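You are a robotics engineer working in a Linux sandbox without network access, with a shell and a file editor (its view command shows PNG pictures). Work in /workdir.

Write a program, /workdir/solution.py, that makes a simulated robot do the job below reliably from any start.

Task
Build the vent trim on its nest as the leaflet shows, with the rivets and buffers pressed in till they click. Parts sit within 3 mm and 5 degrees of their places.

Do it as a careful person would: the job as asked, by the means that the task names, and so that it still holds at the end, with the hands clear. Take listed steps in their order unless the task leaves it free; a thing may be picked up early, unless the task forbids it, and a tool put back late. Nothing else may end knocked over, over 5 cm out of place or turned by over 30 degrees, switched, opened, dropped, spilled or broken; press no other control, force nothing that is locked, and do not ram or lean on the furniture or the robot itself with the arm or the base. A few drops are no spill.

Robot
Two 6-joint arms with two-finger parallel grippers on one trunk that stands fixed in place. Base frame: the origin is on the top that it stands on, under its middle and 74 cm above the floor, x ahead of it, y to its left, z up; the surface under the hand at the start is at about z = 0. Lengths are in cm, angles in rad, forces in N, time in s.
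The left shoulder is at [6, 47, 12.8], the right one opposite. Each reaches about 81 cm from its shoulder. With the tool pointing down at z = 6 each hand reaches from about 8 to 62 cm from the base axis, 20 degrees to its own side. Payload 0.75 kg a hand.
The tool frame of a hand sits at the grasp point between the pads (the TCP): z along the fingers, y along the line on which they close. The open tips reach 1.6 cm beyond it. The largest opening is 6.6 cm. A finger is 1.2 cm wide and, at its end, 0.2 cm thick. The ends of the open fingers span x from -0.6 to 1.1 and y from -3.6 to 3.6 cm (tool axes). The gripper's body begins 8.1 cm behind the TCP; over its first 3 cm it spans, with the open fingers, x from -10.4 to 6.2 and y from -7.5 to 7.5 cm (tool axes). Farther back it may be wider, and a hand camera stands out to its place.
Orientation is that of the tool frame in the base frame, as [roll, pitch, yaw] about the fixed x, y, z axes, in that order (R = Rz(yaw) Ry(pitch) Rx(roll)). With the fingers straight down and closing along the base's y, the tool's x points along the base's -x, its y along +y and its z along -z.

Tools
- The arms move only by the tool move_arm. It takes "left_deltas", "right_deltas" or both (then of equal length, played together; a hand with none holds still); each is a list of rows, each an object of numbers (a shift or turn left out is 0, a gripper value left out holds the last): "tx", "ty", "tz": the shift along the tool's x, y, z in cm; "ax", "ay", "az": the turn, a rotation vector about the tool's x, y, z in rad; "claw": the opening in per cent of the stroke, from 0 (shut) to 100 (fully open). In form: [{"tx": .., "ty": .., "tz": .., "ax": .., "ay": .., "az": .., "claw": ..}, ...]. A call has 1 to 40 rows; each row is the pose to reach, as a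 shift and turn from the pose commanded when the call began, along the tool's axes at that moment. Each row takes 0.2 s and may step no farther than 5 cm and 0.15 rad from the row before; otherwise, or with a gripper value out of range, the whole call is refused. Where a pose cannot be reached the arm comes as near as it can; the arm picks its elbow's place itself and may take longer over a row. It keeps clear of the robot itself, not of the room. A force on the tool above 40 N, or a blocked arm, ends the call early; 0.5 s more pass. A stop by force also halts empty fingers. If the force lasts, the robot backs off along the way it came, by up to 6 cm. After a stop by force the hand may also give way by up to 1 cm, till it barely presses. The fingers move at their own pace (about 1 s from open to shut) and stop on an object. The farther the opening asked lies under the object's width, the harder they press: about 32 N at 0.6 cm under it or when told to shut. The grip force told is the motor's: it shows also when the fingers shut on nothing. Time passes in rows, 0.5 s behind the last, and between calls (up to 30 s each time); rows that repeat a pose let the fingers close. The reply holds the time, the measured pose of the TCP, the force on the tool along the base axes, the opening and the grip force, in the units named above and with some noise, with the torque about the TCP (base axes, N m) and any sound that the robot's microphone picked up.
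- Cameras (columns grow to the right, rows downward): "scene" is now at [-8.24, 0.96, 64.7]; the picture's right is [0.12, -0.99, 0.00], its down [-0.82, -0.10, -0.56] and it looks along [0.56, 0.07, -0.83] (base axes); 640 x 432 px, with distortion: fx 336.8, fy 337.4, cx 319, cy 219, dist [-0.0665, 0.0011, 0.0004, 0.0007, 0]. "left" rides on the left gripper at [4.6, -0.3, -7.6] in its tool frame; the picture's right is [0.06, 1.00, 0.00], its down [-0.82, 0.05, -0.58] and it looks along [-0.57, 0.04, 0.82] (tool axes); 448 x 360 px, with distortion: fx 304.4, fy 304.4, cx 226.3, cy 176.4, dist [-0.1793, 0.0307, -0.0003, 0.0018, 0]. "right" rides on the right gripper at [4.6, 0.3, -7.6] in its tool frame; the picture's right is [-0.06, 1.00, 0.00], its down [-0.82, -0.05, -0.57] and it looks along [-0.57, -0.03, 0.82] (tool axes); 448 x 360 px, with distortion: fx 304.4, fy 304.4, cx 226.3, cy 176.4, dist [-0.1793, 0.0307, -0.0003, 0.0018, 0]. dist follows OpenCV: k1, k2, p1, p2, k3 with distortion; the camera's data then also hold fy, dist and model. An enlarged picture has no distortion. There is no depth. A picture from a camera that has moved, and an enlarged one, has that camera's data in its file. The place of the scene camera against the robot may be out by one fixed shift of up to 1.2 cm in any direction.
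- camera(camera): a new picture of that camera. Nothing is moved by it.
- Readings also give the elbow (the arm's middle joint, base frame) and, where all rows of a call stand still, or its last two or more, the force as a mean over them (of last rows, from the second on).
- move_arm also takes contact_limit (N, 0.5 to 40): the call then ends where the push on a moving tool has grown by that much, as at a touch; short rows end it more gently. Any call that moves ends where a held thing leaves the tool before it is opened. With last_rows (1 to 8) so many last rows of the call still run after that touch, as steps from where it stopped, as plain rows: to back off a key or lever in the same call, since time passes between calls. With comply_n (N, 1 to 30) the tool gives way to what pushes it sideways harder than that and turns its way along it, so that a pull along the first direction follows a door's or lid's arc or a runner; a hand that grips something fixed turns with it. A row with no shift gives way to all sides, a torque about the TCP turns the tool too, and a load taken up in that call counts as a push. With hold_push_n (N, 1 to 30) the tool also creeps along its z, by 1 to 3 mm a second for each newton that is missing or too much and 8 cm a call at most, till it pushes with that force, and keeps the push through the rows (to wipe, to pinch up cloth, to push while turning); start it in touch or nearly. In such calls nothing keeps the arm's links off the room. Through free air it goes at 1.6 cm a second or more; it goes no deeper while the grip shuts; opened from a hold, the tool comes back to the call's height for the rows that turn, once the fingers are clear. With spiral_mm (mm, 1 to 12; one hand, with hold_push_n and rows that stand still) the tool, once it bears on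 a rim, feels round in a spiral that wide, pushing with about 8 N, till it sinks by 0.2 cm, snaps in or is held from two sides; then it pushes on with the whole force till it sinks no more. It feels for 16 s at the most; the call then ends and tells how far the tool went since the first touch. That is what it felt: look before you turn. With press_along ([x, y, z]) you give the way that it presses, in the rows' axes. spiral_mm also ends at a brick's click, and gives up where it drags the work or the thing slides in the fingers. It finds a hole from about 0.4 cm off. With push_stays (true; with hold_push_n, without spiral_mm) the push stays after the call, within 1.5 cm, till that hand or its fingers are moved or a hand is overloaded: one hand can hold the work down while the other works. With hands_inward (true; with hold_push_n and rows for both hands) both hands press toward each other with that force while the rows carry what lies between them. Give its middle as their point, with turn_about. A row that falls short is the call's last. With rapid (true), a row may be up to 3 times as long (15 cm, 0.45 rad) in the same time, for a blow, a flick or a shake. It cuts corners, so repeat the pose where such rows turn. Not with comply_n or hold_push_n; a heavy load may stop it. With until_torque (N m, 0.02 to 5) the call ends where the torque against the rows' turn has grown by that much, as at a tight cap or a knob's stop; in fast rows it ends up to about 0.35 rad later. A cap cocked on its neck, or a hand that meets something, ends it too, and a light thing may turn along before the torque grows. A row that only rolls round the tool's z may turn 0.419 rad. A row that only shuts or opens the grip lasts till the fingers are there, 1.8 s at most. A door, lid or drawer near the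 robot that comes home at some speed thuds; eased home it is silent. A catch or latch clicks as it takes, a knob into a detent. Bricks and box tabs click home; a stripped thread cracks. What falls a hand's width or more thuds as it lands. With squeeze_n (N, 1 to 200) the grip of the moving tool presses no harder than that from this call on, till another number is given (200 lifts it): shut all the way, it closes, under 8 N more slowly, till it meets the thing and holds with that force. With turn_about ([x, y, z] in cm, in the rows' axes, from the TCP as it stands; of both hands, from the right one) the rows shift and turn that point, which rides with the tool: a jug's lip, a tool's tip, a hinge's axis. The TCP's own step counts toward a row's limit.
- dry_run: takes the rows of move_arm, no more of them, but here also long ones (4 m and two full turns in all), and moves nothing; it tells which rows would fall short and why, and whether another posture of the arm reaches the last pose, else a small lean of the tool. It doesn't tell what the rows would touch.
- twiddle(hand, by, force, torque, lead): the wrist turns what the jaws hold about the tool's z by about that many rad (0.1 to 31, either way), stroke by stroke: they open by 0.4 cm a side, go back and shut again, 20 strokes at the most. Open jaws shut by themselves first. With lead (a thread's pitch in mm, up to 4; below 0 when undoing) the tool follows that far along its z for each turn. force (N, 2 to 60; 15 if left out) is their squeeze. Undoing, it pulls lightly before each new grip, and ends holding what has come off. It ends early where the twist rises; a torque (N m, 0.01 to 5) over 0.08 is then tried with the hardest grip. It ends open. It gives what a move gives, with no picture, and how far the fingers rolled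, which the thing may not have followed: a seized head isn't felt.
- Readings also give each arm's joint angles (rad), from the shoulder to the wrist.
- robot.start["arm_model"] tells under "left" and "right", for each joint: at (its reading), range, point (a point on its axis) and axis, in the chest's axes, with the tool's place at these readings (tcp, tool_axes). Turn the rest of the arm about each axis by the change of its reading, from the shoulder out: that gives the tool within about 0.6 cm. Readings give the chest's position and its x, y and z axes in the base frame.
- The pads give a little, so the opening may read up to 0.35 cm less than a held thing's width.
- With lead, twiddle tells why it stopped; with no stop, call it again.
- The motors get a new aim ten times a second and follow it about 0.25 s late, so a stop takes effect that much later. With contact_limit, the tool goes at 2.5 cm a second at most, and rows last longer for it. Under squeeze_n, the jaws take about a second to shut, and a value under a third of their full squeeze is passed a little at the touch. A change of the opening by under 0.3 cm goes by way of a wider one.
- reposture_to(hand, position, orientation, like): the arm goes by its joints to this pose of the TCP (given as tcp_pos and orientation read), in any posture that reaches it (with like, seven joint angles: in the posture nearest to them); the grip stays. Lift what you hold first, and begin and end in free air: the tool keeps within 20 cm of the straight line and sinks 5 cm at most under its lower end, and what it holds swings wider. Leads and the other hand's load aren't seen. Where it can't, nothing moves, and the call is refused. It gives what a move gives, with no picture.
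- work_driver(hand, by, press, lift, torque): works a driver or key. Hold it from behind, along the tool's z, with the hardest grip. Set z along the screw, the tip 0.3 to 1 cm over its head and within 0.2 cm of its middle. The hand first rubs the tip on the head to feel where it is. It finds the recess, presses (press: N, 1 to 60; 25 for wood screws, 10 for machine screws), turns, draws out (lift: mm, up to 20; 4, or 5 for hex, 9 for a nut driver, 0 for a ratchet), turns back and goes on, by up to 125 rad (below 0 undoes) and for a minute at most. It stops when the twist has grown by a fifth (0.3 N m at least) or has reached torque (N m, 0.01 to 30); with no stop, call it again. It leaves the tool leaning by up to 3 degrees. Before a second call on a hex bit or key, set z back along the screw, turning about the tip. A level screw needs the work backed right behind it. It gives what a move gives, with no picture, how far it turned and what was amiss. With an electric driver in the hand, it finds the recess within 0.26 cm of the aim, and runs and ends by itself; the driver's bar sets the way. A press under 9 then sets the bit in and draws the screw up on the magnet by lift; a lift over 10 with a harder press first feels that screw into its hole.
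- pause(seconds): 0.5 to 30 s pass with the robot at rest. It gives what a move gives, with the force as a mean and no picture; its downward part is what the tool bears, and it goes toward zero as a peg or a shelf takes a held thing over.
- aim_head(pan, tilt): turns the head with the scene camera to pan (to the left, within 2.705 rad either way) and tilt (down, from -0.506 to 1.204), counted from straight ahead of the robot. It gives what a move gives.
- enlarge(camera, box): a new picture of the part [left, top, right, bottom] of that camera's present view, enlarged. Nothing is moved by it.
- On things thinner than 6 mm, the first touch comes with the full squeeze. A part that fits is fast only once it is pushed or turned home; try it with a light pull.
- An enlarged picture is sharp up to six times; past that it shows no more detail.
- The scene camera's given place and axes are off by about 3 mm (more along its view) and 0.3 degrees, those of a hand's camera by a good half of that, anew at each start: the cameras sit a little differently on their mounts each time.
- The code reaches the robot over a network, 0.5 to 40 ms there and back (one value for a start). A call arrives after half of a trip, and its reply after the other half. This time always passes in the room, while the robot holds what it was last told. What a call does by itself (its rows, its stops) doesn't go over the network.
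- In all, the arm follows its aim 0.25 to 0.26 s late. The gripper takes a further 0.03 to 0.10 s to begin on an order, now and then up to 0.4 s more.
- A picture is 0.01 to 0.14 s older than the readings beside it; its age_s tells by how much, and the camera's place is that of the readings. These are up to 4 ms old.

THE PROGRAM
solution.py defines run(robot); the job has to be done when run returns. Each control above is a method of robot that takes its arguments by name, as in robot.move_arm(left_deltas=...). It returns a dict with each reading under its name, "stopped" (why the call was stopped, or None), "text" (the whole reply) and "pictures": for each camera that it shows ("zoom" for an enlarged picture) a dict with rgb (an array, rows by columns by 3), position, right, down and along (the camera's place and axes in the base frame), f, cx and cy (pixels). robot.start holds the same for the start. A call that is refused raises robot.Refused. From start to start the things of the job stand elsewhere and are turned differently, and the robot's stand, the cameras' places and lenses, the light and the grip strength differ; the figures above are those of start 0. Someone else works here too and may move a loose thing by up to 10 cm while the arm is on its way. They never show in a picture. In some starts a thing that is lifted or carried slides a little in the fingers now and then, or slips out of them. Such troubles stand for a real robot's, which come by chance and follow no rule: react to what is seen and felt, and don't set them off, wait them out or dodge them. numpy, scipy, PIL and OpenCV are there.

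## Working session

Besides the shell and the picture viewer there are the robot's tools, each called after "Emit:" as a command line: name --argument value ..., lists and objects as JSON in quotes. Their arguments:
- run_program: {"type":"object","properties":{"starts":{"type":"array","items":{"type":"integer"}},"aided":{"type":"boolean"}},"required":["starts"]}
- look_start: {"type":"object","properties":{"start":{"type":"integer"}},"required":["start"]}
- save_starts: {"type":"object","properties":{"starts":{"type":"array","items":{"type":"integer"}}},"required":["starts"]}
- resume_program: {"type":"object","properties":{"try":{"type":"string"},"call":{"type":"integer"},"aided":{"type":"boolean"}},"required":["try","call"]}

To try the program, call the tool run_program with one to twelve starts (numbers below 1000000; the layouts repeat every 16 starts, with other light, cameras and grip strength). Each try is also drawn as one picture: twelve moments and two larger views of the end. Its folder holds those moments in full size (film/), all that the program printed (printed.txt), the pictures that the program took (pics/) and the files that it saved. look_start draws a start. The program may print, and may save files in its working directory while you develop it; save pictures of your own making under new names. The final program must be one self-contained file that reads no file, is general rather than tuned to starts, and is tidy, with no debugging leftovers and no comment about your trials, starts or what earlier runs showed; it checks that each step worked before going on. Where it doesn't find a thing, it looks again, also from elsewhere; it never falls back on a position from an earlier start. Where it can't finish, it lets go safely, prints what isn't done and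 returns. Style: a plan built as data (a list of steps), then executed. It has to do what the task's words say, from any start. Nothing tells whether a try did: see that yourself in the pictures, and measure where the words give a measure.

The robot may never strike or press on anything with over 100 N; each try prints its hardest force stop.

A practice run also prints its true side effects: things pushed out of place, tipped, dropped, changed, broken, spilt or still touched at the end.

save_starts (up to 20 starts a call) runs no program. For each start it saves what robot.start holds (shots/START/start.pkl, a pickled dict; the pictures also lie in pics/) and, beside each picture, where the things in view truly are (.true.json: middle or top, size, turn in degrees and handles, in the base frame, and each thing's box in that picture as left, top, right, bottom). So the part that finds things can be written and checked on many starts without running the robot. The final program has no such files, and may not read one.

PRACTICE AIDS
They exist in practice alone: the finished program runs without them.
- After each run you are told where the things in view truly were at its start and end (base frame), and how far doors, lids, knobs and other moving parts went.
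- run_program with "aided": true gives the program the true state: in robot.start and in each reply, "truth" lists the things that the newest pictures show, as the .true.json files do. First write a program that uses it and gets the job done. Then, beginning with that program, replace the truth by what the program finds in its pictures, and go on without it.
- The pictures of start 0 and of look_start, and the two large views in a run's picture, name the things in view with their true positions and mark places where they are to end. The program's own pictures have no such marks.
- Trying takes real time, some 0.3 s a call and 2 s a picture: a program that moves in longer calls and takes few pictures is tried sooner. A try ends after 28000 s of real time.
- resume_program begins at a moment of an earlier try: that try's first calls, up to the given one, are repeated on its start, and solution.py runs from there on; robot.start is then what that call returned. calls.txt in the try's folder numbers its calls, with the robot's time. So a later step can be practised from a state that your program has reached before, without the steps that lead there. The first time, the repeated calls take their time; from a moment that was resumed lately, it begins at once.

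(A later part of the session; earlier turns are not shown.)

```bash
cd /workdir/dev/src; cat j_grasps.py k_handling.py l_task.py
```

```text
# ------------------------------------------------------------------ choosing grasps

HOVER = 3.5                                         # height from which a hand comes straight down
SPARE = 0.7                                         # how much wider than a part the fingers open

Move = namedtuple("Move", "cost body arm grasp width spot")         # without a spot, the part goes to its seat


def squared(kind, pose):
    """A round part's pose, rolled about its axis so that its y lies level."""
    if not kind.round:
        return pose
    return shift(*pose[:3, 3]) @ turn(Z, heading(pose[:3, Z])) @ turn(Y, tilt_of(pose))


def awkwardness(kind, tips, seating):
    """How ill fingertip poses suit a part. A stud is set with the camera low, so that it sees the stem."""
    lean, sideways = lean_of(tips), np.abs(tips[..., Z, Y])
    low, best, high = (-1.15, -0.7, -0.45) if seating and kind.round else (-0.9, 0.0, 0.74)
    return np.where((lean > low) & (lean < high) & (sideways < max(0.06, sideways.min() + 0.03)),
                    (lean - best) ** 2 + sideways, np.inf)


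def access_costs(arm, gap, width, tips, costs=0.0):
    """Adds what it costs to come down to fingertip poses. Without gap, only reach and the bench count."""
    costs = costs + np.where(apply(tips @ np.linalg.inv(TIP), HAND_BALLS[:, :3])[..., Z].min(-1) > 2.7, 0, np.inf)
    for lift in (0, HOVER):
        keep = np.isfinite(costs)
        costs[keep] += strain(arm, shift(z=lift) @ tips[keep]) / 2
    for lift, spare, least in ((0, SPARE, 0.06), (HOVER, 2 * SPARE, 0.6)):
        keep = np.isfinite(costs)
        if gap and keep.any():
            costs[keep] += crowding(arm, gap, shift(z=lift) @ tips[keep], width + spare, least)
    return costs


def grasp_costs(arms, gaps, kind, grip, poses, seating=False, usable=(True, True)):
    """The cost for each arm, each pose of a part and each grasp of a grip."""
    tips = poses[:, None] @ grip.poses
    costs = awkwardness(kind, tips, seating)
    return np.array([access_costs(arm, gap, grip.width, tips, np.where(use, costs, np.inf))
                     for arm, gap, use in zip(arms, gaps, usable)])


def release_poses(kind, seat):
    """The poses in which a part is let go at its seat; a stud then still stands proud."""
    return seat @ shift(z=PROUD * kind.round) @ kind.symmetries


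def free_spots(shape, rest, gap):
    """Places on the bench with room around them, as poses of a shape that lies there in a given way."""
    x, y, yaw = np.reshape(np.meshgrid(np.arange(8, 52, 4), np.arange(-44, 48, 4), np.arange(12) * np.pi / 6), (3, -1))
    spots = shift(x, y) @ turn(Z, yaw) @ rest
    points = apply(spots, shape.sparse_cloud)
    points[..., Z] = 3.1
    return spots[gap(np.concatenate([points, np.full(points.shape[:2] + (1,), 3.0)], -1)) > 0]


class Planner:
    """Weighs the ways to bring one part to a seat."""

    def __init__(self, cell, body, seat):
        self.cell, self.body, self.kind, self.seat = cell, body, body.kind, seat
        self.arms = list(cell.arms.values())
        self.gaps = [cell.clearance(arm, [body, *self.arms]) for arm in self.arms]
        self.here = squared(body.kind, body.pose()) @ body.kind.symmetries
        self.seating = self.costs(body.kind.grips[0], release_poses(body.kind, seat), seating=True).min(1)

    def costs(self, grip, poses, roughly=False, **options):
        return grasp_costs(self.arms, [None, None] if roughly else self.gaps, self.kind, grip, poses, **options)

    def either_way(self, grip, poses, roughly, usable):
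        """The costs for a part at these poses or, if it looks the same then, turned half round."""
        half_turn = self.kind.symmetries[len(self.kind.symmetries) // 2]
        return np.minimum(*[self.costs(grip, ways, roughly, usable=usable) for ways in (poses, poses @ half_turn)])

    def move(self, grip, taking, putting, spot=None):
        """The cheapest move; after a failure, chance has a say, so that the same is not tried again."""
        luck = self.cell.random.random(taking.shape)
        costs = taking + putting[:, None] + self.cell.doubt(self.body.centre()) * (2 + luck)
        i, j, k = np.unravel_index(costs.argmin(), costs.shape)
        grasp = between(self.body.pose(), self.here[j] @ grip.poses[k])
        return Move(costs.min(), self.body, self.arms[i], grasp, grip.width, spot)

    def direct(self):
        grip = self.kind.grips[0]
        return self.move(grip, self.costs(grip, self.here), self.seating)

    def staged(self, grip):
        """Moves to free spots from where the part can be seated."""
        taking, spots = self.costs(grip, self.here), free_spots(self.kind.shape, self.kind.rests[0], self.gaps[0])
        extra, laid = 0.5 if grip is self.kind.grips[0] else 1.5, between(self.kind.rests[0], grip.laid)
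        for roughly, keep in ((True, 80), (False, 5)):
            if len(spots):
                putting = self.either_way(grip, spots @ laid, roughly, np.isfinite(taking).any(1))
                again = self.either_way(self.kind.grips[0], spots, roughly, np.isfinite(self.seating))
                detour = length(spots[:, :2, 3] - self.seat[:2, 3]) + length(spots[:, :2, 3] - self.here[0, :2, 3])
                putting += ((1.5 * again + self.seating[:, None]).min((0, 2)) + detour / 200 + extra)[:, None]
                totals = (putting + taking.min(1)[:, None]).min((0, 2))
                best = np.argsort(totals)[:min(keep, np.isfinite(totals).sum())]
                spots, putting = spots[best], putting[:, best]
        return [self.move(grip, taking, putting[:, i], spot @ laid) for i, spot in enumerate(spots)]


def plan_move(cell, bodies, seat):
    """The best move that brings one of the parts to the seat, or nearer to it."""
    planners = [Planner(cell, body, seat) for body in bodies]
    moves = [planner.direct() for planner in planners]
    for grip in bodies[0].kind.grips:
        if min(move.cost for move in moves) > 4:
            moves += [move for planner in planners for move in planner.staged(grip)]
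    best = min(moves, key=lambda move: move.cost)
    if not np.isfinite(best.cost):
        raise Trouble(f"no hand can bring the {best.body.kind.name} to its place")
    return best
# ------------------------------------------------------------------ handling parts

GRIPPED = [0.08, 0.08, 0.05, 0.1, 0.1, 0.1]         # how a part moves as the fingers shut or open on it
SLIPPED = [0.3, 0.02, 0.3, 0.1, 0.5, 0.1]           # how it may slip between them


def confirm(cell, body, cameras, leeway, beside=None):
    """Looks for a body where it should be, and gives it up for lost if it is not there."""
    support = cell.track(body, cameras, leeway, beside)
    if support is not None and support < SEEN:
        cell.forget(body)
        raise Trouble(f"the {body.kind.name} is not where it should be")


def all_cameras(arm):
    return [arm.side, "scene", arm.cell.other(arm).side]


def nearest(pose, options):
    """The option that is turned least against a pose."""
    return options[np.trace(between(pose, options), axis1=1, axis2=2).argmax()]


def misfit(body, seat):
    """How far the body is from its seat at the worst: sideways and in height."""
    points = body.shape.corners * ([0, 0, 1] if body.kind.round else 1)
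    errors = apply(body.pose(), points) - apply(nearest(body.pose(), seat @ body.kind.symmetries), points)
    return length(errors[:, :2]).max(), np.abs(errors[:, Z]).max()


def pick(cell, move):
    arm, body, grasp = move.arm, move.body, move.grasp
    park(cell.other(arm))
    travel(arm, shift(z=HOVER) @ body.pose() @ grasp, move.width + 2 * SPARE)
    confirm(cell, body, [arm.side], RESTING)
    arm.slide(shift(z=1.8) @ body.pose() @ grasp, opening=move.width + SPARE)
    confirm(cell, body, [arm.side], RESTING)
    arm.settle(body.pose() @ grasp)
    cell.track(body, [arm.side], RESTING)
    arm.grip(0.0)
    if not move.width - 0.4 < arm.width < move.width + 0.2:
        arm.grip(move.width + SPARE)
        raise Trouble(f"the fingers have not got the {body.kind.name}")
    body.hand_to(arm)
    offset = to_twist(between(TIP, body.anchor @ grasp)) * [1, 0, 1, 0, 1, 0]       # the pads square the part
    body.anchor = TIP @ from_twist(offset) @ np.linalg.inv(grasp)
    body.loosen(GRIPPED)
    arm.held, arm.held_width = body, arm.width
    arm.slide(shift(z=HOVER) @ arm.tip())
    cell.track(body, [arm.side], SLIPPED)


def choose_pose(cell, arm, poses):
    """The handiest of some poses for the held part, and the fingertip pose that goes with it."""
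    tips = poses @ between(arm.held.pose(), arm.tip())
    way = length(tips[:, :3, 3] - arm.tip()[:3, 3])
    costs = access_costs(arm, cell.clearance(arm), arm.width, shift(z=0.15) @ tips, way / 50)
    if abs(arm.width - arm.held_width) > 0.25 or not np.isfinite(costs).any():
        raise Trouble(f"the {arm.held.kind.name} sits badly in the fingers")
    return poses[costs.argmin()], tips[costs.argmin()]


def carry(cell, arm, poses):
    """Takes the held part to above the handiest of some poses, and returns that one."""
    pose, tip = choose_pose(cell, arm, poses)
    travel(arm, shift(z=HOVER) @ tip)
    return pose


def tip_for(cell, arm, pose):
    """The fingertip pose that gives the held part this pose."""
    return choose_pose(cell, arm, pose[None])[1]


def release(cell, arm, parent, local_pose, sigma):
    """Lets the held part go, draws back, and checks that it has come to rest as expected."""
    body, arm.held = arm.held, None
    body.set(body.kind, local_pose, parent)
    body.loosen(sigma)
    arm.grip(arm.width + SPARE + 0.1)
    if abs(arm.tip()[Z, Y]) > 0.5:                  # the part lies on the lower finger
        arm.slide(arm.tip() @ shift(z=-2), 0.5)
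    arm.slide(shift(z=HOVER) @ arm.tip())
    confirm(cell, body, all_cameras(arm), ASKEW, None if parent is TABLE else parent)


def put_down(cell, arm, spots):
    """Lays the held part on the bench, in the handiest of some poses."""
    body, kind = arm.held, arm.held.kind
    spot = carry(cell, arm, spots)
    cell.track(body, [arm.side], SLIPPED)
    arm.slide(tip_for(cell, arm, shift(z=0.05) @ spot), 0.6)
    rests = (turn(Z, np.radians(np.arange(360)))[:, None] @ kind.rests).reshape(-1, 4, 4)
    rest = nearest(squared(kind, body.pose()), rests)
    release(cell, arm, TABLE, shift(*(body.pose() - rest)[:2, 3]) @ rest, RESTING)


def lay_aside(cell, arm):
    """Lays the held part on a free spot nearby, the way up that it is."""
    body, arm.held_width = arm.held, arm.width
    low = min(apply(body.pose(), body.shape.cloud)[:, Z].min(), arm.tip()[Z, 3] - 0.5)
    rest = shift(*-body.centre()[:2], -low) @ body.pose()
    put_down(cell, arm, free_spots(body.shape, rest, cell.clearance(arm)))


def take_aim(cell, arm, base):
    """Measures where the held part is against the work, from all sides."""
    view = cell.look(arm.side)
    for mark in cell.fitted:
        if mark.kind in (NEST, CARRIER, RIM, BAR) and base in (mark, mark.parent):
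            cell.observe(view, mark)
    if (cell.track(arm.held, all_cameras(arm), SLIPPED, base) or 0) < SEEN:
        raise Trouble(f"the {arm.held.kind.name} is not to be seen in the fingers")


def circling(kind, attempt):
    """The way into a seat with pins or a hole: down in small circles, till their chamfers take over."""
    heights = np.r_[np.linspace(kind.depth + 0.4, kind.depth - 0.35, 19), np.arange(kind.depth - 0.45, 0, -0.15), 0, 0]
    rows = np.arange(len(heights))
    circle = min(0.1 + 0.04 * attempt, 0.2) * np.interp(rows, [6, 16, 20], [0, 1, 0]) * np.exp(1.1j * rows)
    return shift(circle.real, circle.imag, heights)


def cornering(kind, side, end):
    """The way into a vane's pockets: one corner dips in, and is led along to the end wall and the side wall."""
    marks = np.array([  # row, the corner's x, y and z, roll, pitch, yaw
        (0, -0.35, -0.4, 1.1, 0.25, 0.07, 0), (5, -0.35, -0.4, 0.33, 0.25, 0.07, 0),
        (10, -0.35, 0.3, 0.33, 0.25, 0.07, 0), (15, -0.35, 0.3, 0.33, 0.25, -0.005, 0),
        (21, 0.4, 0.05, 0.33, 0.25, 0, 0), (26, 0.35, 0.05, 0.3, 0, 0, 0),
        (29, 0.3, 0.05, 0.2, 0, 0, 0.02), (34, 0.25, 0, 0.1, 0, 0, -0.02),
        (37, 0, 0, 0, 0, 0, 0), (38, 0, 0, 0, 0, 0, 0)])
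    x, y, z, roll, pitch, yaw = (np.interp(np.arange(39), marks[:, 0], column) for column in marks.T[1:])
    corner = kind.shape.high * [side, end, 0]
    return (turn(Z, yaw) @ shift(side * x, end * y, z) @ shift(*corner)
            @ turn(X, -end * pitch) @ turn(Y, side * roll) @ shift(*-corner))


def way_in(arm, seat, attempt):
    """The held part's poses on its way into a seat, in the seat's frame."""
    kind, hold = arm.held.kind, between(arm.held.pose(), arm.tip())
    if kind not in (LONG_VANE, SHORT_VANE):
        return circling(kind, attempt)
    ways = [cornering(kind, side, (-1) ** attempt) for side in (-1, 1)]
    return min(ways, key=lambda way: strain(arm, seat @ way @ hold).max())


def seat_part(cell, arm, base, seat):
    body, kind = arm.held, arm.held.kind
    seat = between(base.pose(), carry(cell, arm, release_poses(kind, base.pose() @ seat)))
    take_aim(cell, arm, base)
    for attempt in range(5):
        way = seat @ way_in(arm, base.pose() @ seat, attempt)
        for _ in range(3):
            arm.slide(tip_for(cell, arm, base.pose() @ way[0]))
            take_aim(cell, arm, base)
            if misfit(body, base.pose() @ way[0])[0] < 0.4:
                break
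        hold = between(base.pose() @ seat, tip_for(cell, arm, base.pose() @ seat))
        arm.follow(base.pose() @ way @ hold, np.r_[np.zeros(len(way) - 2), 2.0, 2.0])
        body.loosen(GRIPPED)
        take_aim(cell, arm, base)
        sideways, height = misfit(body, base.pose() @ seat)
        if sideways < 0.35 and height < (0.35 if kind.round else 0.55 * kind.depth):
            arm.follow(arm.tip()[None], 0.1)
            return release(cell, arm, base, seat, GRIPPED)
        arm.slide(shift(z=kind.depth + 0.3) @ arm.tip(), 0.5)
    raise Trouble(f"the {kind.name} does not go into its seat")


def clicked(cell):
    return "snap" in cell.heard or "click" in cell.heard


def press(cell, body, base, seat):
    """Pushes a stud home with the shut fingertips."""
    crown = base.pose() @ seat @ shift(z=body.shape.high[Z])
    tips = np.concatenate([crown @ body.kind.symmetries @ turn(X, np.pi + lean) for lean in np.arange(-4, 5) / 10])
    arms = list(cell.arms.values())
    costs = np.array([access_costs(arm, cell.clearance(arm, [body, *arms]), -SPARE, tips, 4 * tips[:, Z, Y] ** 2)
                      + 0.05 * np.nan_to_num(length(arm.joints_at(tips) - arm.joints)) for arm in arms])
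    if not np.isfinite(costs).any():
        raise Trouble(f"no hand can press the {body.kind.name}")
    i, j = np.unravel_index(costs.argmin(), costs.shape)
    arm, home = arms[i], between(base.pose(), tips[j])
    park(cell.other(arm))
    travel(arm, shift(z=HOVER) @ tips[j], 0.0)
    cell.track(base, [arm.side])
    confirm(cell, body, [arm.side], ASKEW)
    proud = misfit(body, base.pose() @ seat)[1]
    arm.settle(shift(z=proud + 0.4) @ base.pose() @ home)
    arm.follow(shift(z=np.linspace(proud + 0.3, 0, 8)) @ base.pose() @ home, 0.1)
    for push in (5, 10, 15, 20, 25, 30):
        arm.follow(np.array([base.pose() @ home] * 3), np.linspace(push - 3, push, 3))
        if clicked(cell):
            break
    arm.follow(shift(z=np.r_[0, 0, 0, 0.3, 1, 2, HOVER]) @ arm.tip(), push * np.r_[0.6, 0.3, np.zeros(5)])
    body.loosen([0.01, 0.01, proud, 0.05, 0.05, 0.0])
    confirm(cell, body, all_cameras(arm), ASKEW, base)
# ------------------------------------------------------------------ the job

Step = namedtuple("Step", "what kind base seat")


def over(holes_at, z):
    return [shift(x, y, z) for x, y in holes_at]


RIM_SEAT, BAR_SEAT = shift(0, -1.3, CARRIER_TOP), shift(0, 3.8, CARRIER_TOP) @ turn(Z, np.pi / 2)
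PLAN = [
    Step("carrier on the nest's pins", CARRIER, NEST, shift(*(NEST_PINS - EAR_HOLES)[0], NEST_TOP)),
    *[Step("long vane in a middle pocket", LONG_VANE, CARRIER, shift(x, -1.3, POCKET_FLOOR)) for x in (-2, 2)],
    *[Step("short vane in an outer pocket", SHORT_VANE, CARRIER, shift(x, -0.8, POCKET_FLOOR)) for x in (-6, 6)],
    Step("rim on the carrier", RIM, CARRIER, RIM_SEAT),
    Step("closing bar on the carrier", BAR, CARRIER, BAR_SEAT),
    *[Step("rivet in the rim", RIVET, CARRIER, RIM_SEAT @ hole) for hole in over(RIM_HOLES, COVER_TOP)],
    *[Step("rivet in the closing bar", RIVET, CARRIER, BAR_SEAT @ hole) for hole in over(BAR_HOLES, COVER_TOP)],
    *[Step("buffer in a tab", BUFFER, CARRIER, hole) for hole in over(TAB_HOLES, CARRIER_TOP)],
]
ATTEMPTS = 14


def occupant(cell, step):
    """The part that sits in a step's seat, if there is one; a stud may still stand proud."""
    seat = cell.known(step.base)[0].pose() @ step.seat
    for body in cell.loose(step.kind):
        sideways, height = misfit(body, seat)
        if sideways < 0.35 and height < (1.2 if step.kind.round else 0.3):
            return body
    return None


def advance(cell, step):
    """Does the next thing that a step needs; returns whether the step is done."""
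    base, body = cell.known(step.base)[0], occupant(cell, step)
    if body and (not step.kind.round or clicked(cell)):
        body.hand_to(base)
        cell.fitted.append(body)
        return True
    if body:
        press(cell, body, base, step.seat)
        return False
    move = plan_move(cell, seek(cell, step.kind), base.pose() @ step.seat)
    try:
        pick(cell, move)
    except Trouble:
        cell.failures.append(move.body.centre())
        raise
    cell.heard = ""
    if move.spot is None:
        seat_part(cell, move.arm, base, step.seat)
    else:
        put_down(cell, move.arm, move.spot @ step.kind.symmetries)
    return False


def recover(cell):
    """Gets both hands empty and off the work after a trouble."""
    for arm in cell.arms.values():
        if arm.held:
            arm.grip(0.0)
            if arm.width < 0.2:
                cell.forget(arm.held)
                arm.held = None
        if arm.tip()[Z, 3] < NEST_TOP + HOVER:
            arm.slide(shift(z=HOVER) @ arm.tip())
        if arm.held:
            lay_aside(cell, arm)


def carry_out(cell, step):
    """Works at a step until it is done; returns whether it is."""
    troubled = False
    for _ in range(ATTEMPTS):
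        try:
            if troubled:
                recover(cell)
            troubled = False
            if advance(cell, step):
                return True
        except Trouble as trouble:
            print(f"{step.what}: {trouble}")
            troubled = True
    return False


def withdraw(cell):
    """Leaves both hands empty and clear of the work."""
    for _ in range(3):
        with suppress(Trouble):
            recover(cell)
            for arm in cell.arms.values():
                park(arm)
            return


def run(robot):
    cell, done = Cell(robot), 0
    try:
        survey(cell)
        while done < len(PLAN) and carry_out(cell, PLAN[done]):
            done += 1
        withdraw(cell)
    except Trouble as trouble:
        print(trouble)
    for step in PLAN[done:]:
        print("Not done:", step.what)
```

```bash
cd /workdir/dev/src; cat f_arm.py g_cell.py h_routes.py
```

```text
# ------------------------------------------------------------------ moving an arm

STROKE = 6.6
CAMERA_AT = {"left": (4.647, -0.278, -7.605), "right": (4.647, 0.278, -7.605)}
FLEX = [0.02] * 3 + [0.001] * 3
COMPLIANCE = np.array([3.0, 2.85, 3.0, 9.0, 7.5, 9.0]) / 1e5      # rad per N cm
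FRICTION = np.array([5.0, 2.6, 6.0, 1.6, 2.0, 4.5]) / 1e3         # lag of each joint, in rad
FRICTION_BY_LOAD = np.array([0, 1.35, 0, 0, 0, 0]) / 1e5          # more lag, in rad per N cm


class Trouble(Exception):
    """A step did not go as planned."""


def gravity_torque(side, joints):
    """The torque that the arm's own weight puts on each joint, in N cm."""
    frames = joint_frames(side, joints)
    shoulder, elbow, wrist, tool = (frames[i][:3, 3] for i in (1, 2, 3, 5))
    centres = np.array([(shoulder + 2 * elbow) / 3, (elbow + wrist) / 2, (wrist + tool) / 2])
    return np.array([np.cross(centres[first:] - frame[:3, 3], -7.85 * UP).sum(0) @ frame[:3, axis]
                     for frame, axis, first in zip(frames, JOINT_AXES, (0, 0, 1, 2, 2, 2))])


def moved_balls(pose, balls):
    centres = apply(pose, balls[:, :3])
    return np.concatenate([centres, np.broadcast_to(balls[:, 3:], centres.shape[:-1] + (1,))], -1)


class Arm:
    """An arm as a frame: pose() is where its tool truly is, which the readings only come near."""

    def __init__(self, cell, side):
        self.cell, self.belief, self.side = cell, cell.belief, side
        self.zeros = self.belief.add([0.025, 0.012, 0.012, 0.06, 0.06, 0.06])
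        self.base = self.belief.add([0.7, 0.7, 0.25, 0.005, 0.005])
        self.flex = self.belief.add(FLEX)
        self.mount = self.belief.add([0.2] * 3 + [0.004] * 3)
        tool, lens = self.told_pose(cell.robot.start), cell.lenses[side].read_pose
        self.offset = shift(*(lens[:3, 3] - apply(tool, CAMERA_AT[side])[0]))       # of pictures against readings
        self.camera_seat = between(self.offset @ tool, lens)
        self.read(cell.robot.start)
        self.friction, self.sag = FRICTION.copy(), np.zeros(6)      # both are refined with every move
        self.command = self.aim(self.joints)
        self.held, self.held_width = None, 0.0

    def told_pose(self, reply):
        roll, pitch, yaw = reply[self.side + "_orientation"]
        return shift(*reply[self.side + "_tcp_pos"]) @ turn(Z, yaw) @ turn(Y, pitch) @ turn(X, roll)

    def read(self, reply):
        self.joints = joints_for(self.side, self.offset @ self.told_pose(reply))
        self.width, self.posture = reply[self.side + "_width"], list(reply[self.side + "_joint angles"])

    def unknowns(self):
        return [*self.zeros, *self.base, *self.flex]

    def footing(self):
        """How the whole arm is shifted and tilted on its stand."""
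        shoulder = shift(*SHOULDER[self.side])
        return shoulder @ from_twist(np.r_[self.belief.mean[self.base], 0]) @ np.linalg.inv(shoulder)

    def pose(self):
        errors = self.belief.mean
        return self.footing() @ tool_pose(self.side, self.joints + errors[self.zeros]) @ from_twist(errors[self.flex])

    def tip(self):
        return self.pose() @ TIP

    def joints_at(self, tips):
        """The joint readings at which the fingertips truly have these poses."""
        errors = self.belief.mean
        poses = between(self.footing(), tips) @ np.linalg.inv(from_twist(errors[self.flex]) @ TIP)
        return joints_for(self.side, poses) - errors[self.zeros]

    def link_balls(self, joints):
        frames = joint_frames(self.side, joints)
        upper = np.array([(ELBOW_OFFSET * share ** 3, 0, UPPER_ARM * share, 4.2) for share in (0.7, 0.85, 1)])
        fore = np.array([(0, 0, FOREARM * share, 4.0) for share in np.arange(1, 7) / 7])
        return np.concatenate([moved_balls(frames[1], upper), moved_balls(frames[2], fore)], -2)

    def balls(self):
        hand = moved_balls(self.pose(), np.r_[HAND_BALLS, finger_balls(round(self.width, 1))[::3]])
        return np.r_[self.link_balls(self.joints), hand]

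    def aim(self, joints, trend=0.0, push=0.0):
        """The pose to command so that joints which move this way stop at these angles, pushing down so hard."""
        torque = gravity_torque(self.side, joints)
        if push:
            true = joints + self.belief.mean[self.zeros]
            torque += push * tool_jacobian(self.side, true, (tool_pose(self.side, true) @ TIP)[:3, 3])[Z]
        lag = trend * (self.friction + FRICTION_BY_LOAD * np.abs(torque))
        return tool_pose(self.side, joints + lag + self.sag - COMPLIANCE * torque)

    def send(self, commands, opening=None):
        for first in range(0, len(commands), 40):
            batch = commands[first:first + 40]
            rows = [dict(zip(("tx", "ty", "tz", "ax", "ay", "az"), to_twist(between(self.command, pose)).tolist()))
                    for pose in batch]
            if opening is not None:
                rows[0]["claw"] = float(np.clip(100 * opening / STROKE, 0, 100))
            reply = self.cell.act("move_arm", **{self.side + "_deltas": rows})
            self.command = batch[-1]
            if reply["stopped"] or "out of reach" in reply["text"]:
                self.command = self.aim(self.joints)
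                self.synchronise()
                raise Trouble(reply["stopped"] or "the arm fell short")

    def follow(self, tips, pushes=0.0, opening=None):
        """Takes the fingertips through poses, one to a row. The last row eases off, so that no joint creeps on."""
        commands, last, trend = [self.command], self.joints, np.zeros(6)
        for joints, push in zip(self.joints_at(tips), np.broadcast_to(pushes, len(tips))):
            if np.isnan(joints).any():
                raise Trouble("a pose is out of reach")
            trend, last = np.clip(trend + (joints - last) / 1e-3, -1, 1), joints
            commands += list(straight(commands[-1], self.aim(joints, trend, push), 4.8, 0.14))
        travelled = length(tips[-1, :3, 3] - self.tip()[:3, 3]) / 15 + length(last - self.joints)
        self.belief.fade(self.flex, np.exp(-travelled ** 2), FLEX)
        self.send([*commands[1:], commands[-1], self.aim(last, 0.0, push)], opening)
        if not np.any(pushes):
            short = np.clip(last - self.joints, -0.006, 0.006) * (np.abs(trend) == 1)
            self.friction, self.sag = self.friction + 0.08 * trend * short, self.sag + 0.2 * short

    def slide(self, tip, pace=1.0, opening=None):
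        """A straight move of the fingertips; pace is the step for each row."""
        self.follow(straight(self.tip(), tip, pace, 0.08 * pace, eased=True), opening=opening)

    def settle(self, tip, within=0.12, opening=None):
        """A straight move, repeated until the fingertips are truly there."""
        for _ in range(4):
            self.slide(tip, opening=opening)
            if length(between(self.tip(), tip)[:3, 3]) < within:
                break

    def synchronise(self):
        """Rows count from the commanded pose, which is not told; a move to a given pose makes it known."""
        self.sag = np.zeros(6)
        pose = self.aim(self.joints)
        angles = np.array([np.arctan2(pose[Z, Y], pose[Z, Z]), -np.arcsin(pose[Z, X]), heading(pose[:, X])])
        with suppress(Trouble):
            self.cell.act("reposture_to", hand=self.side, position=pose[:3, 3].tolist(),
                          orientation=angles.tolist(), like=self.posture)
            self.command = pose

    def grip(self, opening):
        self.send([self.command], opening)


def straight(start, end, step, turn_step, eased=False):
    """Poses from start (left out) to end."""
    twist = to_twist(between(start, end))
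    count = int(max(length(twist[:3]) / step, length(twist[3:]) / turn_step) + 1)
    shares = ease(count) if eased else np.arange(1, count + 1) / count
    return np.array([start @ from_twist(twist * share) for share in shares])


def ease(count):
    """Shares of a way, for at least count steps, that begin and end gently."""
    steps = np.r_[0.3, np.ones(max(count - 1, 0)), 0.5, 0.2]
    return np.cumsum(steps) / steps.sum()
# ------------------------------------------------------------------ the work cell

JITTER = np.diag([0.012] * 3 + [0.0008] * 3) ** 2
STILL = [0.0] * 6
RESTING = [0.4, 0.4, 0.01, 0.01, 0.01, 0.4]         # how a thing may have slid on its support
ASKEW = [0.3, 0.3, 0.3, 0.5, 0.5, 0.5]              # how it may have slipped or tipped
FALLEN = [1.0, 1.0, 1.2, 2.0, 2.0, 0.8]             # how it may lie on other things
SEEN, WELL_SEEN = 0.5, 0.75                         # shares of an outline that the picture bears out
BENCH = np.array([65.0, 43.0])                      # half the bench's length and depth, about the nest

POLE_BALLS = np.array([(0, 0, -1, 6.0), (0, 0, 5, 4.5)] + [(-0.25 * z, 0, z, 3.8) for z in range(10, 50, 5)])
FOOT_BALLS = np.array([(0, 0, 2, 7.5), (0, 0, 11, 7.0), (0, 0, 17, 5.0), (-11, 0, 2, 8.0)]
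                      + [(8 * np.cos(a), 8 * np.sin(a), 0, 2.4) for a in np.arange(20) * np.pi / 10])
STAND_BALLS = np.concatenate([POLE_BALLS] + [FOOT_BALLS + [x, y, 0, 0] for x, y, _ in SHOULDER.values()])


Verdict = namedtuple("Verdict", "support seen surprise")


def behind(balls, points, eye):
    """Which points lie behind any of the balls, seen from the eye."""
    depth = unit(eye - points) @ (eye - balls[:, :3]).T
    return ((length(eye - balls[:, :3]) ** 2 - depth ** 2 < balls[:, 3] ** 2)
            & (depth > 0) & (depth < length(eye - points)[:, None] + balls[:, 3] / 2)).any(1)


class View:
    """A fresh picture as a frame; it holds until an arm moves."""

    def __init__(self, cell, camera, picture):
        self.cell, self.camera, self.picture, self.arm = cell, camera, picture, cell.arms.get(camera)
        self.errors = self.arm.mount if self.arm else cell.scene_errors

    def unknowns(self):
        return [*(self.arm.unknowns() if self.arm else ()), *self.errors]

    def pose(self):
        error = from_twist(self.cell.belief.mean[self.errors])
        if self.arm:
            return self.arm.pose() @ self.arm.camera_seat @ error
        return self.picture.read_pose @ error

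    def pixels(self, points):
        return self.picture.project(apply(np.linalg.inv(self.pose()), points))

    def hidden(self, points, ignore=None):
        """Which points, in the base frame, lie behind the robot or a known thing."""
        eye = self.pose()[:3, 3]
        rays = unit(eye - points)
        solids = [(body.pose(), body.shape) for body in self.cell.bodies if body is not ignore]
        balls = [STAND_BALLS]
        for arm in self.cell.arms.values():
            solids.append((arm.pose(), finger_shape(round(arm.width, 1), grown=0.08)))
            balls.append(arm.link_balls(arm.joints))
            if arm is not self.arm:
                balls.append(moved_balls(arm.pose(), HAND_BALLS))
        hidden = behind(np.concatenate(balls), points, eye)
        for pose, shape in solids:
            inward = np.linalg.inv(pose)
            hidden[~hidden] = shape.hides(apply(inward, (points + 0.25 * rays)[~hidden]), apply(inward, eye)[0])
        return hidden

    def visible(self, points, ignore=None):
        points = points[self.picture.shows(self.pixels(points))]
        return points[~self.hidden(points, ignore)]

    def unexplained(self):
        """A mask of the pixels that lie on the outline of no known thing."""
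        mask, eye = np.ones(self.picture.size[::-1], np.uint8), self.pose()[:3, 3]
        points = np.concatenate([self.cell.in_sight(self.camera, body) for body in self.cell.bodies])
        for pixel, radius in zip(self.pixels(points), 0.18 * self.picture.focal[0] / length(points - eye)):
            cv2.circle(mask, np.rint(pixel).astype(int), round(radius), 0, -1)
        return mask > 0

    def bare(self, level):
        """A mask of the pixels that should show the bare bench or, at its level, the bare nest."""
        pixels = np.stack(np.meshgrid(*[np.arange(2, size, 4) for size in self.picture.size]), -1)
        points = self.picture.on_level(self.pose(), pixels.reshape(-1, 2), level)
        local = apply(np.linalg.inv(self.cell.known(NEST)[0].pose()), points)
        bare = NEST.shape.inside(local - 0.1 * UP) if level else (np.abs(local[:, :2]) < BENCH - 1.5).all(1)
        bare[bare] = ~self.hidden(points[bare])
        bare = cv2.erode(np.uint8(bare).reshape(pixels.shape[:2]), np.ones((3, 3)))
        return cv2.resize(bare, self.picture.size, interpolation=cv2.INTER_NEAREST) > 0


class Cell:
    """The robot and everything it knows about its surroundings."""

    def __init__(self, robot):
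        self.robot, self.belief, self.heard, self.last_seen = robot, Belief(), "", {}
        self.bodies, self.fitted, self.failures = [], [], []        # failures: where a part could not be had
        self.random, self.wide_searches = np.random.default_rng(0), 0
        self.lenses = {camera: Picture(data) for camera, data in robot.start["pictures"].items()}
        self.scene_errors = self.belief.add([0.7] * 3 + [0.005] * 3)
        self.arms = {side: Arm(self, side) for side in SHOULDER}
        self.spare = Body(self.belief)

    def act(self, control, **arguments):
        try:
            reply = getattr(self.robot, control)(**arguments)
        except self.robot.Refused as refusal:
            raise Trouble(str(refusal)) from refusal
        for arm in self.arms.values():
            arm.read(reply)
        self.heard += reply["text"]
        return reply

    def known(self, kind):
        return [body for body in self.bodies if body.kind is kind]

    def loose(self, kind):
        return [body for body in self.known(kind) if body not in self.fitted]

    def forget(self, body):
        self.bodies.remove(body)
        self.last_seen[body.kind] = body.pose()

    def doubt(self, point):
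        return sum(length(place - point) < 1 for place in self.failures)

    def remember(self):
        return self.belief.mean.copy(), self.belief.covariance.copy(), [body.anchor for body in self.bodies]

    def recall(self, memory):
        self.belief.mean, self.belief.covariance = memory[0].copy(), memory[1].copy()
        for body, anchor in zip(self.bodies, memory[2]):
            body.anchor = anchor

    def other(self, arm):
        return next(other for other in self.arms.values() if other is not arm)

    # Looking

    def outlook(self, camera):
        """What a camera would see now, without taking a picture."""
        return View(self, camera, self.lenses[camera])

    def look(self, camera, points=None, margin=1.0):
        """A picture; with points, one enlarged to show those of them that are in view."""
        if points is None:
            return self.view(camera, Picture(self.robot.camera(camera=camera)["pictures"][camera]))
        outlook = self.outlook(camera)
        size = outlook.picture.size
        pixels = outlook.pixels(points).clip(0, size)
        border = margin * outlook.picture.focal[0] / length(points - outlook.pose()[:3, 3]).min()
        share = np.clip(((np.ptp(pixels, axis=0) + 2 * border) / size).max(), 1 / 6, 1)
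        if share > 0.85:
            return self.look(camera)
        return self.enlarge(camera, (pixels.min(0) + pixels.max(0)) / 2, share)

    def enlarge(self, camera, centre, share):
        size = self.lenses[camera].size
        corner = np.clip(centre - share * size / 2, 0, size - share * size)
        frame = np.rint(np.r_[corner, corner + share * size]).astype(int).tolist()
        return self.view(camera, Picture(self.robot.enlarge(camera=camera, box=frame)["pictures"]["zoom"]))

    def view(self, camera, picture):
        """A hand's picture also tells where the arm has crept to since its last reading."""
        view = View(self, camera, picture)
        if view.arm:
            view.arm.joints = joints_for(camera, view.picture.read_pose @ np.linalg.inv(view.arm.camera_seat))
        return view

    def fit(self, view, body):
        """Fits a body to a view. Returns the fit and a function that takes it into the belief."""
        pose, slope = self.belief.relate(view, body)
        spread, camera = self.belief.spread(slope) + JITTER, view.pose()
        fit = fit_shape(view.picture, body.shape, pose, spread, lambda points: view.hidden(apply(camera, points), body))

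        def accept():
            self.belief.update(slope, spread, fit)
            body.fold()

        return fit, accept

    def observe(self, view, body):
        fit, accept = self.fit(view, body)
        if fit.support > SEEN and fit.surprise < 30:
            accept()
        return fit

    def judge(self, views, body, leeway):
        """Takes in views of a body that has moved by about the leeway, and sums up their fits."""
        body.loosen(leeway)
        _, _, support, seen, surprise = zip(*[self.observe(view, body) for view in views])
        return Verdict(np.average(support, weights=np.sqrt(seen) + 1e-9), sum(seen), max(surprise))

    def examine(self, views, body, leeway):
        """Takes in views of a body, which is held to have moved only if that fits them better."""
        before, outcomes = self.remember(), []
        for scale, handicap in ((0, 0.0), (1, 0.04), (3, 0.1)):
            self.recall(before)
            support, _, surprise = self.judge(views, body, scale * np.array(leeway))
            outcomes.append((support - handicap - 0.01 * max(surprise - 10, 0), support, self.remember()))
            if outcomes[-1][0] > WELL_SEEN - handicap or not np.any(leeway):
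                break
        _, support, memory = max(outcomes, key=lambda outcome: outcome[0])
        self.recall(memory)
        return support

    def in_sight(self, camera, body):
        """The points of a body's outline that a camera can see."""
        outlook, pose = self.outlook(camera), body.pose()
        outline = body.shape.outline(between(pose, outlook.pose())[:3, 3])[0]
        return outlook.visible(apply(pose, outline[::4]), body)

    def track(self, body, cameras, leeway=STILL, beside=None):
        """Looks at a body with each camera that can see it; returns how well they bore it out, if any could."""
        views = []
        for camera in cameras:
            points = self.in_sight(camera, body)
            if len(points) >= 10:
                views.append(self.look(camera, points, 1.2 if beside is None else 2.0))
                if beside is not None:
                    self.observe(views[-1], beside)
        return self.examine(views, body, leeway) if views else None

    # Keeping clear

    def clearance(self, arm, ignore=()):
        """A function for the least gap between sets of balls and everything but the arm itself."""
        things = [body for body in self.bodies if body.kind is not LEAFLET and body not in (arm.held, *ignore)]
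        cloud = np.concatenate([apply(body.pose(), body.shape.cloud) for body in things])
        tree = cKDTree(cloud, balanced_tree=False)
        other = self.other(arm)
        others = STAND_BALLS if other in ignore else np.r_[STAND_BALLS, other.balls() + [0, 0, 0, 2.0]]
        bench = np.linalg.inv(self.known(NEST)[0].pose())
        boards = [body.shape.planes[0] @ np.linalg.inv(body.pose()) for body in self.known(LEAFLET)]

        def gap(balls):
            if len(balls) > 100:
                return np.concatenate([gap(some) for some in np.array_split(balls, 1 + len(balls) // 100)])
            centres, radii = balls[..., :3].reshape(-1, 3), balls[..., 3].ravel()
            distance = np.minimum(centres[:, Z], BENCH[X] - apply(bench, centres)[:, X])
            distance = np.minimum(distance, (cdist(centres, others[:, :3]) - others[:, 3]).min(1))
            for planes in boards:
                distance = np.minimum(distance, (centres @ planes[:, :3].T + planes[:, 3]).max(1) - 0.3)
            low = centres[:, Z] - radii < cloud[:, Z].max() + 1.5
            distance[low] = np.minimum(distance[low], tree.query(centres[low], eps=0.1, distance_upper_bound=6)[0])
            return (distance - radii).reshape(balls.shape[:-1]).min(-1)

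        return gap
# ------------------------------------------------------------------ choosing poses and routes


def tip_pose(numbers):
    """A fingertip pose from x, y, z, yaw, sideways lean and lean (above zero with the camera up)."""
    x, y, z, yaw, sideways, lean = np.moveaxis(np.asarray(numbers, float), -1, 0)
    return shift(x, y, z) @ turn(Z, yaw) @ turn(X, sideways) @ turn(Y, np.pi + lean)


def tip_numbers(pose):
    angles = (np.arctan2(-pose[..., X, Y], pose[..., Y, Y]), np.arcsin(pose[..., Z, Y].clip(-1, 1)), lean_of(pose))
    return np.concatenate([pose[..., :3, 3], np.stack(angles, -1)], -1)


def lean_of(pose):
    return np.arctan2(pose[..., Z, X], -pose[..., Z, Z])


def gaps_at(arm, gap, tips, opening, loaded=True):
    """The least gap around the arm, its hand and its load at each fingertip pose.

    The robot also keeps the hand, as it reads it, out of a ball about the arm's foot.
    """
    joints, hand = arm.joints_at(tips), np.r_[HAND_BALLS + [0, 0, 0, 0.3], finger_balls(round(opening, 1))]
    told = apply(tool_pose(arm.side, joints), hand[:, :3]) - SHOULDER[arm.side] + 7.2 * UP
    allowed = (length(told) - hand[:, 3] - np.where(np.arange(len(hand)) < len(HAND_BALLS), 8.2, 12.0)).min(-1)
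    if arm.held and loaded:
        cloud = apply(arm.held.local_pose(), arm.held.shape.sparse_cloud)
        hand = np.r_[hand, np.c_[cloud, np.full(len(cloud), 0.3)]]
    balls = np.concatenate([arm.link_balls(joints), moved_balls(tips @ np.linalg.inv(TIP), hand)], -2)
    return np.minimum(gap(balls), allowed)


def strain(arm, tips):
    """How awkward fingertip poses are for the arm; infinite where it cannot take them."""
    margin = joint_margin(arm.joints_at(tips))
    return np.where(margin > 0.06, 0.1 / np.maximum(margin, 0.06), np.inf)


def crowding(arm, gap, tips, opening, least):
    """How close fingertip poses bring the arm to things. Less than the least gap is a last resort."""
    gaps = gaps_at(arm, gap, tips, opening, loaded=False)
    return np.select([gaps > least, gaps > -0.12], [0.05 / (abs(gaps - least) + 0.05), 5 + 10 * (least - gaps)], np.inf)


def route(arm, goal, opening):
    """Fingertip poses, one to a row, that lead clear of everything to the goal, as low as may be."""
    gap, random = arm.cell.clearance(arm), arm.cell.random
    start, end = tip_numbers(arm.tip()), tip_numbers(goal)
    by_joints = tool_pose(arm.side, np.linspace(arm.joints, arm.joints_at(goal), 30))
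    turned = np.unwrap(np.r_[start[3], tip_numbers(by_joints)[:, 3]])[-1]
    end[3] += 2 * np.pi * np.round((turned - end[3]) / (2 * np.pi))
    share = np.linspace(0, 1, 121)[:, None]
    ends = np.minimum(gaps_at(arm, gap, tip_pose([start, end]), opening) - 0.15, 1.2)
    least = np.interp(share[::3, 0], [0, 0.25, 0.75, 1], [ends[0], 1.2, 1.2, ends[1]])
    margin = min(0.03, joint_margin(arm.joints) - 0.01)
    for attempt in range(1500):
        bends = np.zeros((2, 6))
        bends[:, Z] = 1.5 * attempt
        if attempt > 5:
            bends = random.normal(size=(2, 6)) * [14, 14, 12, 1.0, 0.25, 0.6] * min(0.3 + attempt / 200, 1.6)
            bends[:, Z] = np.abs(bends[:, Z]) + 2
        numbers = start + share * (end - start) + 4 * share * (1 - share) * (bends[0] + share * (bends[1] - bends[0]))
        tips = tip_pose(numbers)
        joints = arm.joints_at(tips)
        if joint_margin(joints).min() < margin or np.abs(np.diff(joints, axis=0)).max() > 0.2:
            continue
        if (gaps_at(arm, gap, tips[::3], opening) > least).all():
            steps = np.diff(numbers, axis=0)
            effort = np.r_[0, np.cumsum(np.max([length(steps[:, :3]) / 3.6, length(steps[:, 3:]) / 0.125,
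                                                np.abs(np.diff(joints, axis=0)).max(1) / 0.2], 0))]
            shares = np.interp(ease(int(effort[-1]) + 1) * effort[-1], effort, share[:, 0])
            return tip_pose(np.transpose([np.interp(shares, share[:, 0], column) for column in numbers.T]))
    raise Trouble("there is no clear route")


def travel(arm, goal, opening=None):
    arm.synchronise()
    if opening is not None and opening < arm.width - 1:
        arm.grip(opening)
    arm.follow(route(arm, goal, max(arm.width, opening or 0)), opening=opening)


def park(arm):
    """Takes the hand up beside the work, from where its camera still sees the nest."""
    nest = arm.cell.known(NEST)[0].pose()
    y = np.clip(SHOULDER[arm.side][Y], nest[Y, 3] - BENCH[X] + 18, None)
    goal = tip_pose([27, y, 24, heading(nest[:3, 3] - [27, y, 0]), 0, -0.25])
    if length(to_twist(between(arm.tip(), goal))) > 2:
        travel(arm, goal, None if arm.held else STROKE)


def viewpoints(arm, point, distance):
    """Clear fingertip poses from which the hand's camera looks at a point."""
    turns = tip_pose([(0, 0, 0, yaw, sideways, lean) for yaw in np.arange(12) * np.pi / 6
                      for sideways in (-0.35, 0, 0.35) for lean in (-0.3, 0.1, 0.5)])
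    aim = between(TIP, arm.camera_seat) @ [0, -0.2 * distance, distance, 1]
    tips = shift(*(point - (turns @ aim)[:, :3]).T) @ turns
    tips = tips[strain(arm, tips) < 0.6]
    gap = arm.cell.clearance(arm, [arm.cell.other(arm)])
    return tips[gaps_at(arm, gap, tips, STROKE) > 3.3] if len(tips) else tips


def face(cell, point, distance):
    """Has a hand's camera look at a point, across the scene camera's view and without blocking that."""
    scene, options = cell.outlook("scene").pose()[:3, 3], []
    inwards = [(body.shape, np.linalg.inv(body.pose())) for body in cell.bodies
               if body.kind in FIXTURES or body in cell.fitted and not body.kind.round]
    for arm in cell.arms.values():
        for tip in viewpoints(arm, point, distance):
            tool, joints = tip @ np.linalg.inv(TIP), arm.joints_at(tip)
            eye, spot = (tool @ arm.camera_seat)[:3, 3], point + 1.5 * np.r_[np.eye(3), -np.eye(3)[:2]]
            balls = np.r_[arm.link_balls(joints), moved_balls(tool, np.r_[HAND_BALLS, finger_balls(STROKE)])]
            blocked = sum(shape.hides(apply(inward, spot), apply(inward, eye)[0]) for shape, inward in inwards)
            cost = (4 * blocked.mean() + 2 * behind(balls, spot, scene).mean() + 0.1 * length(joints - arm.joints)
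                    + (unit(eye - point) @ unit(scene - point)) ** 2 + min(cell.doubt(point), 1) * cell.random.random())
            options.append((cost, arm, tip))
    if not options:
        raise Trouble("no hand can look there")
    _, arm, tip = min(options, key=lambda option: option[0])
    park(cell.other(arm))
    travel(arm, tip, STROKE)
    return arm
```

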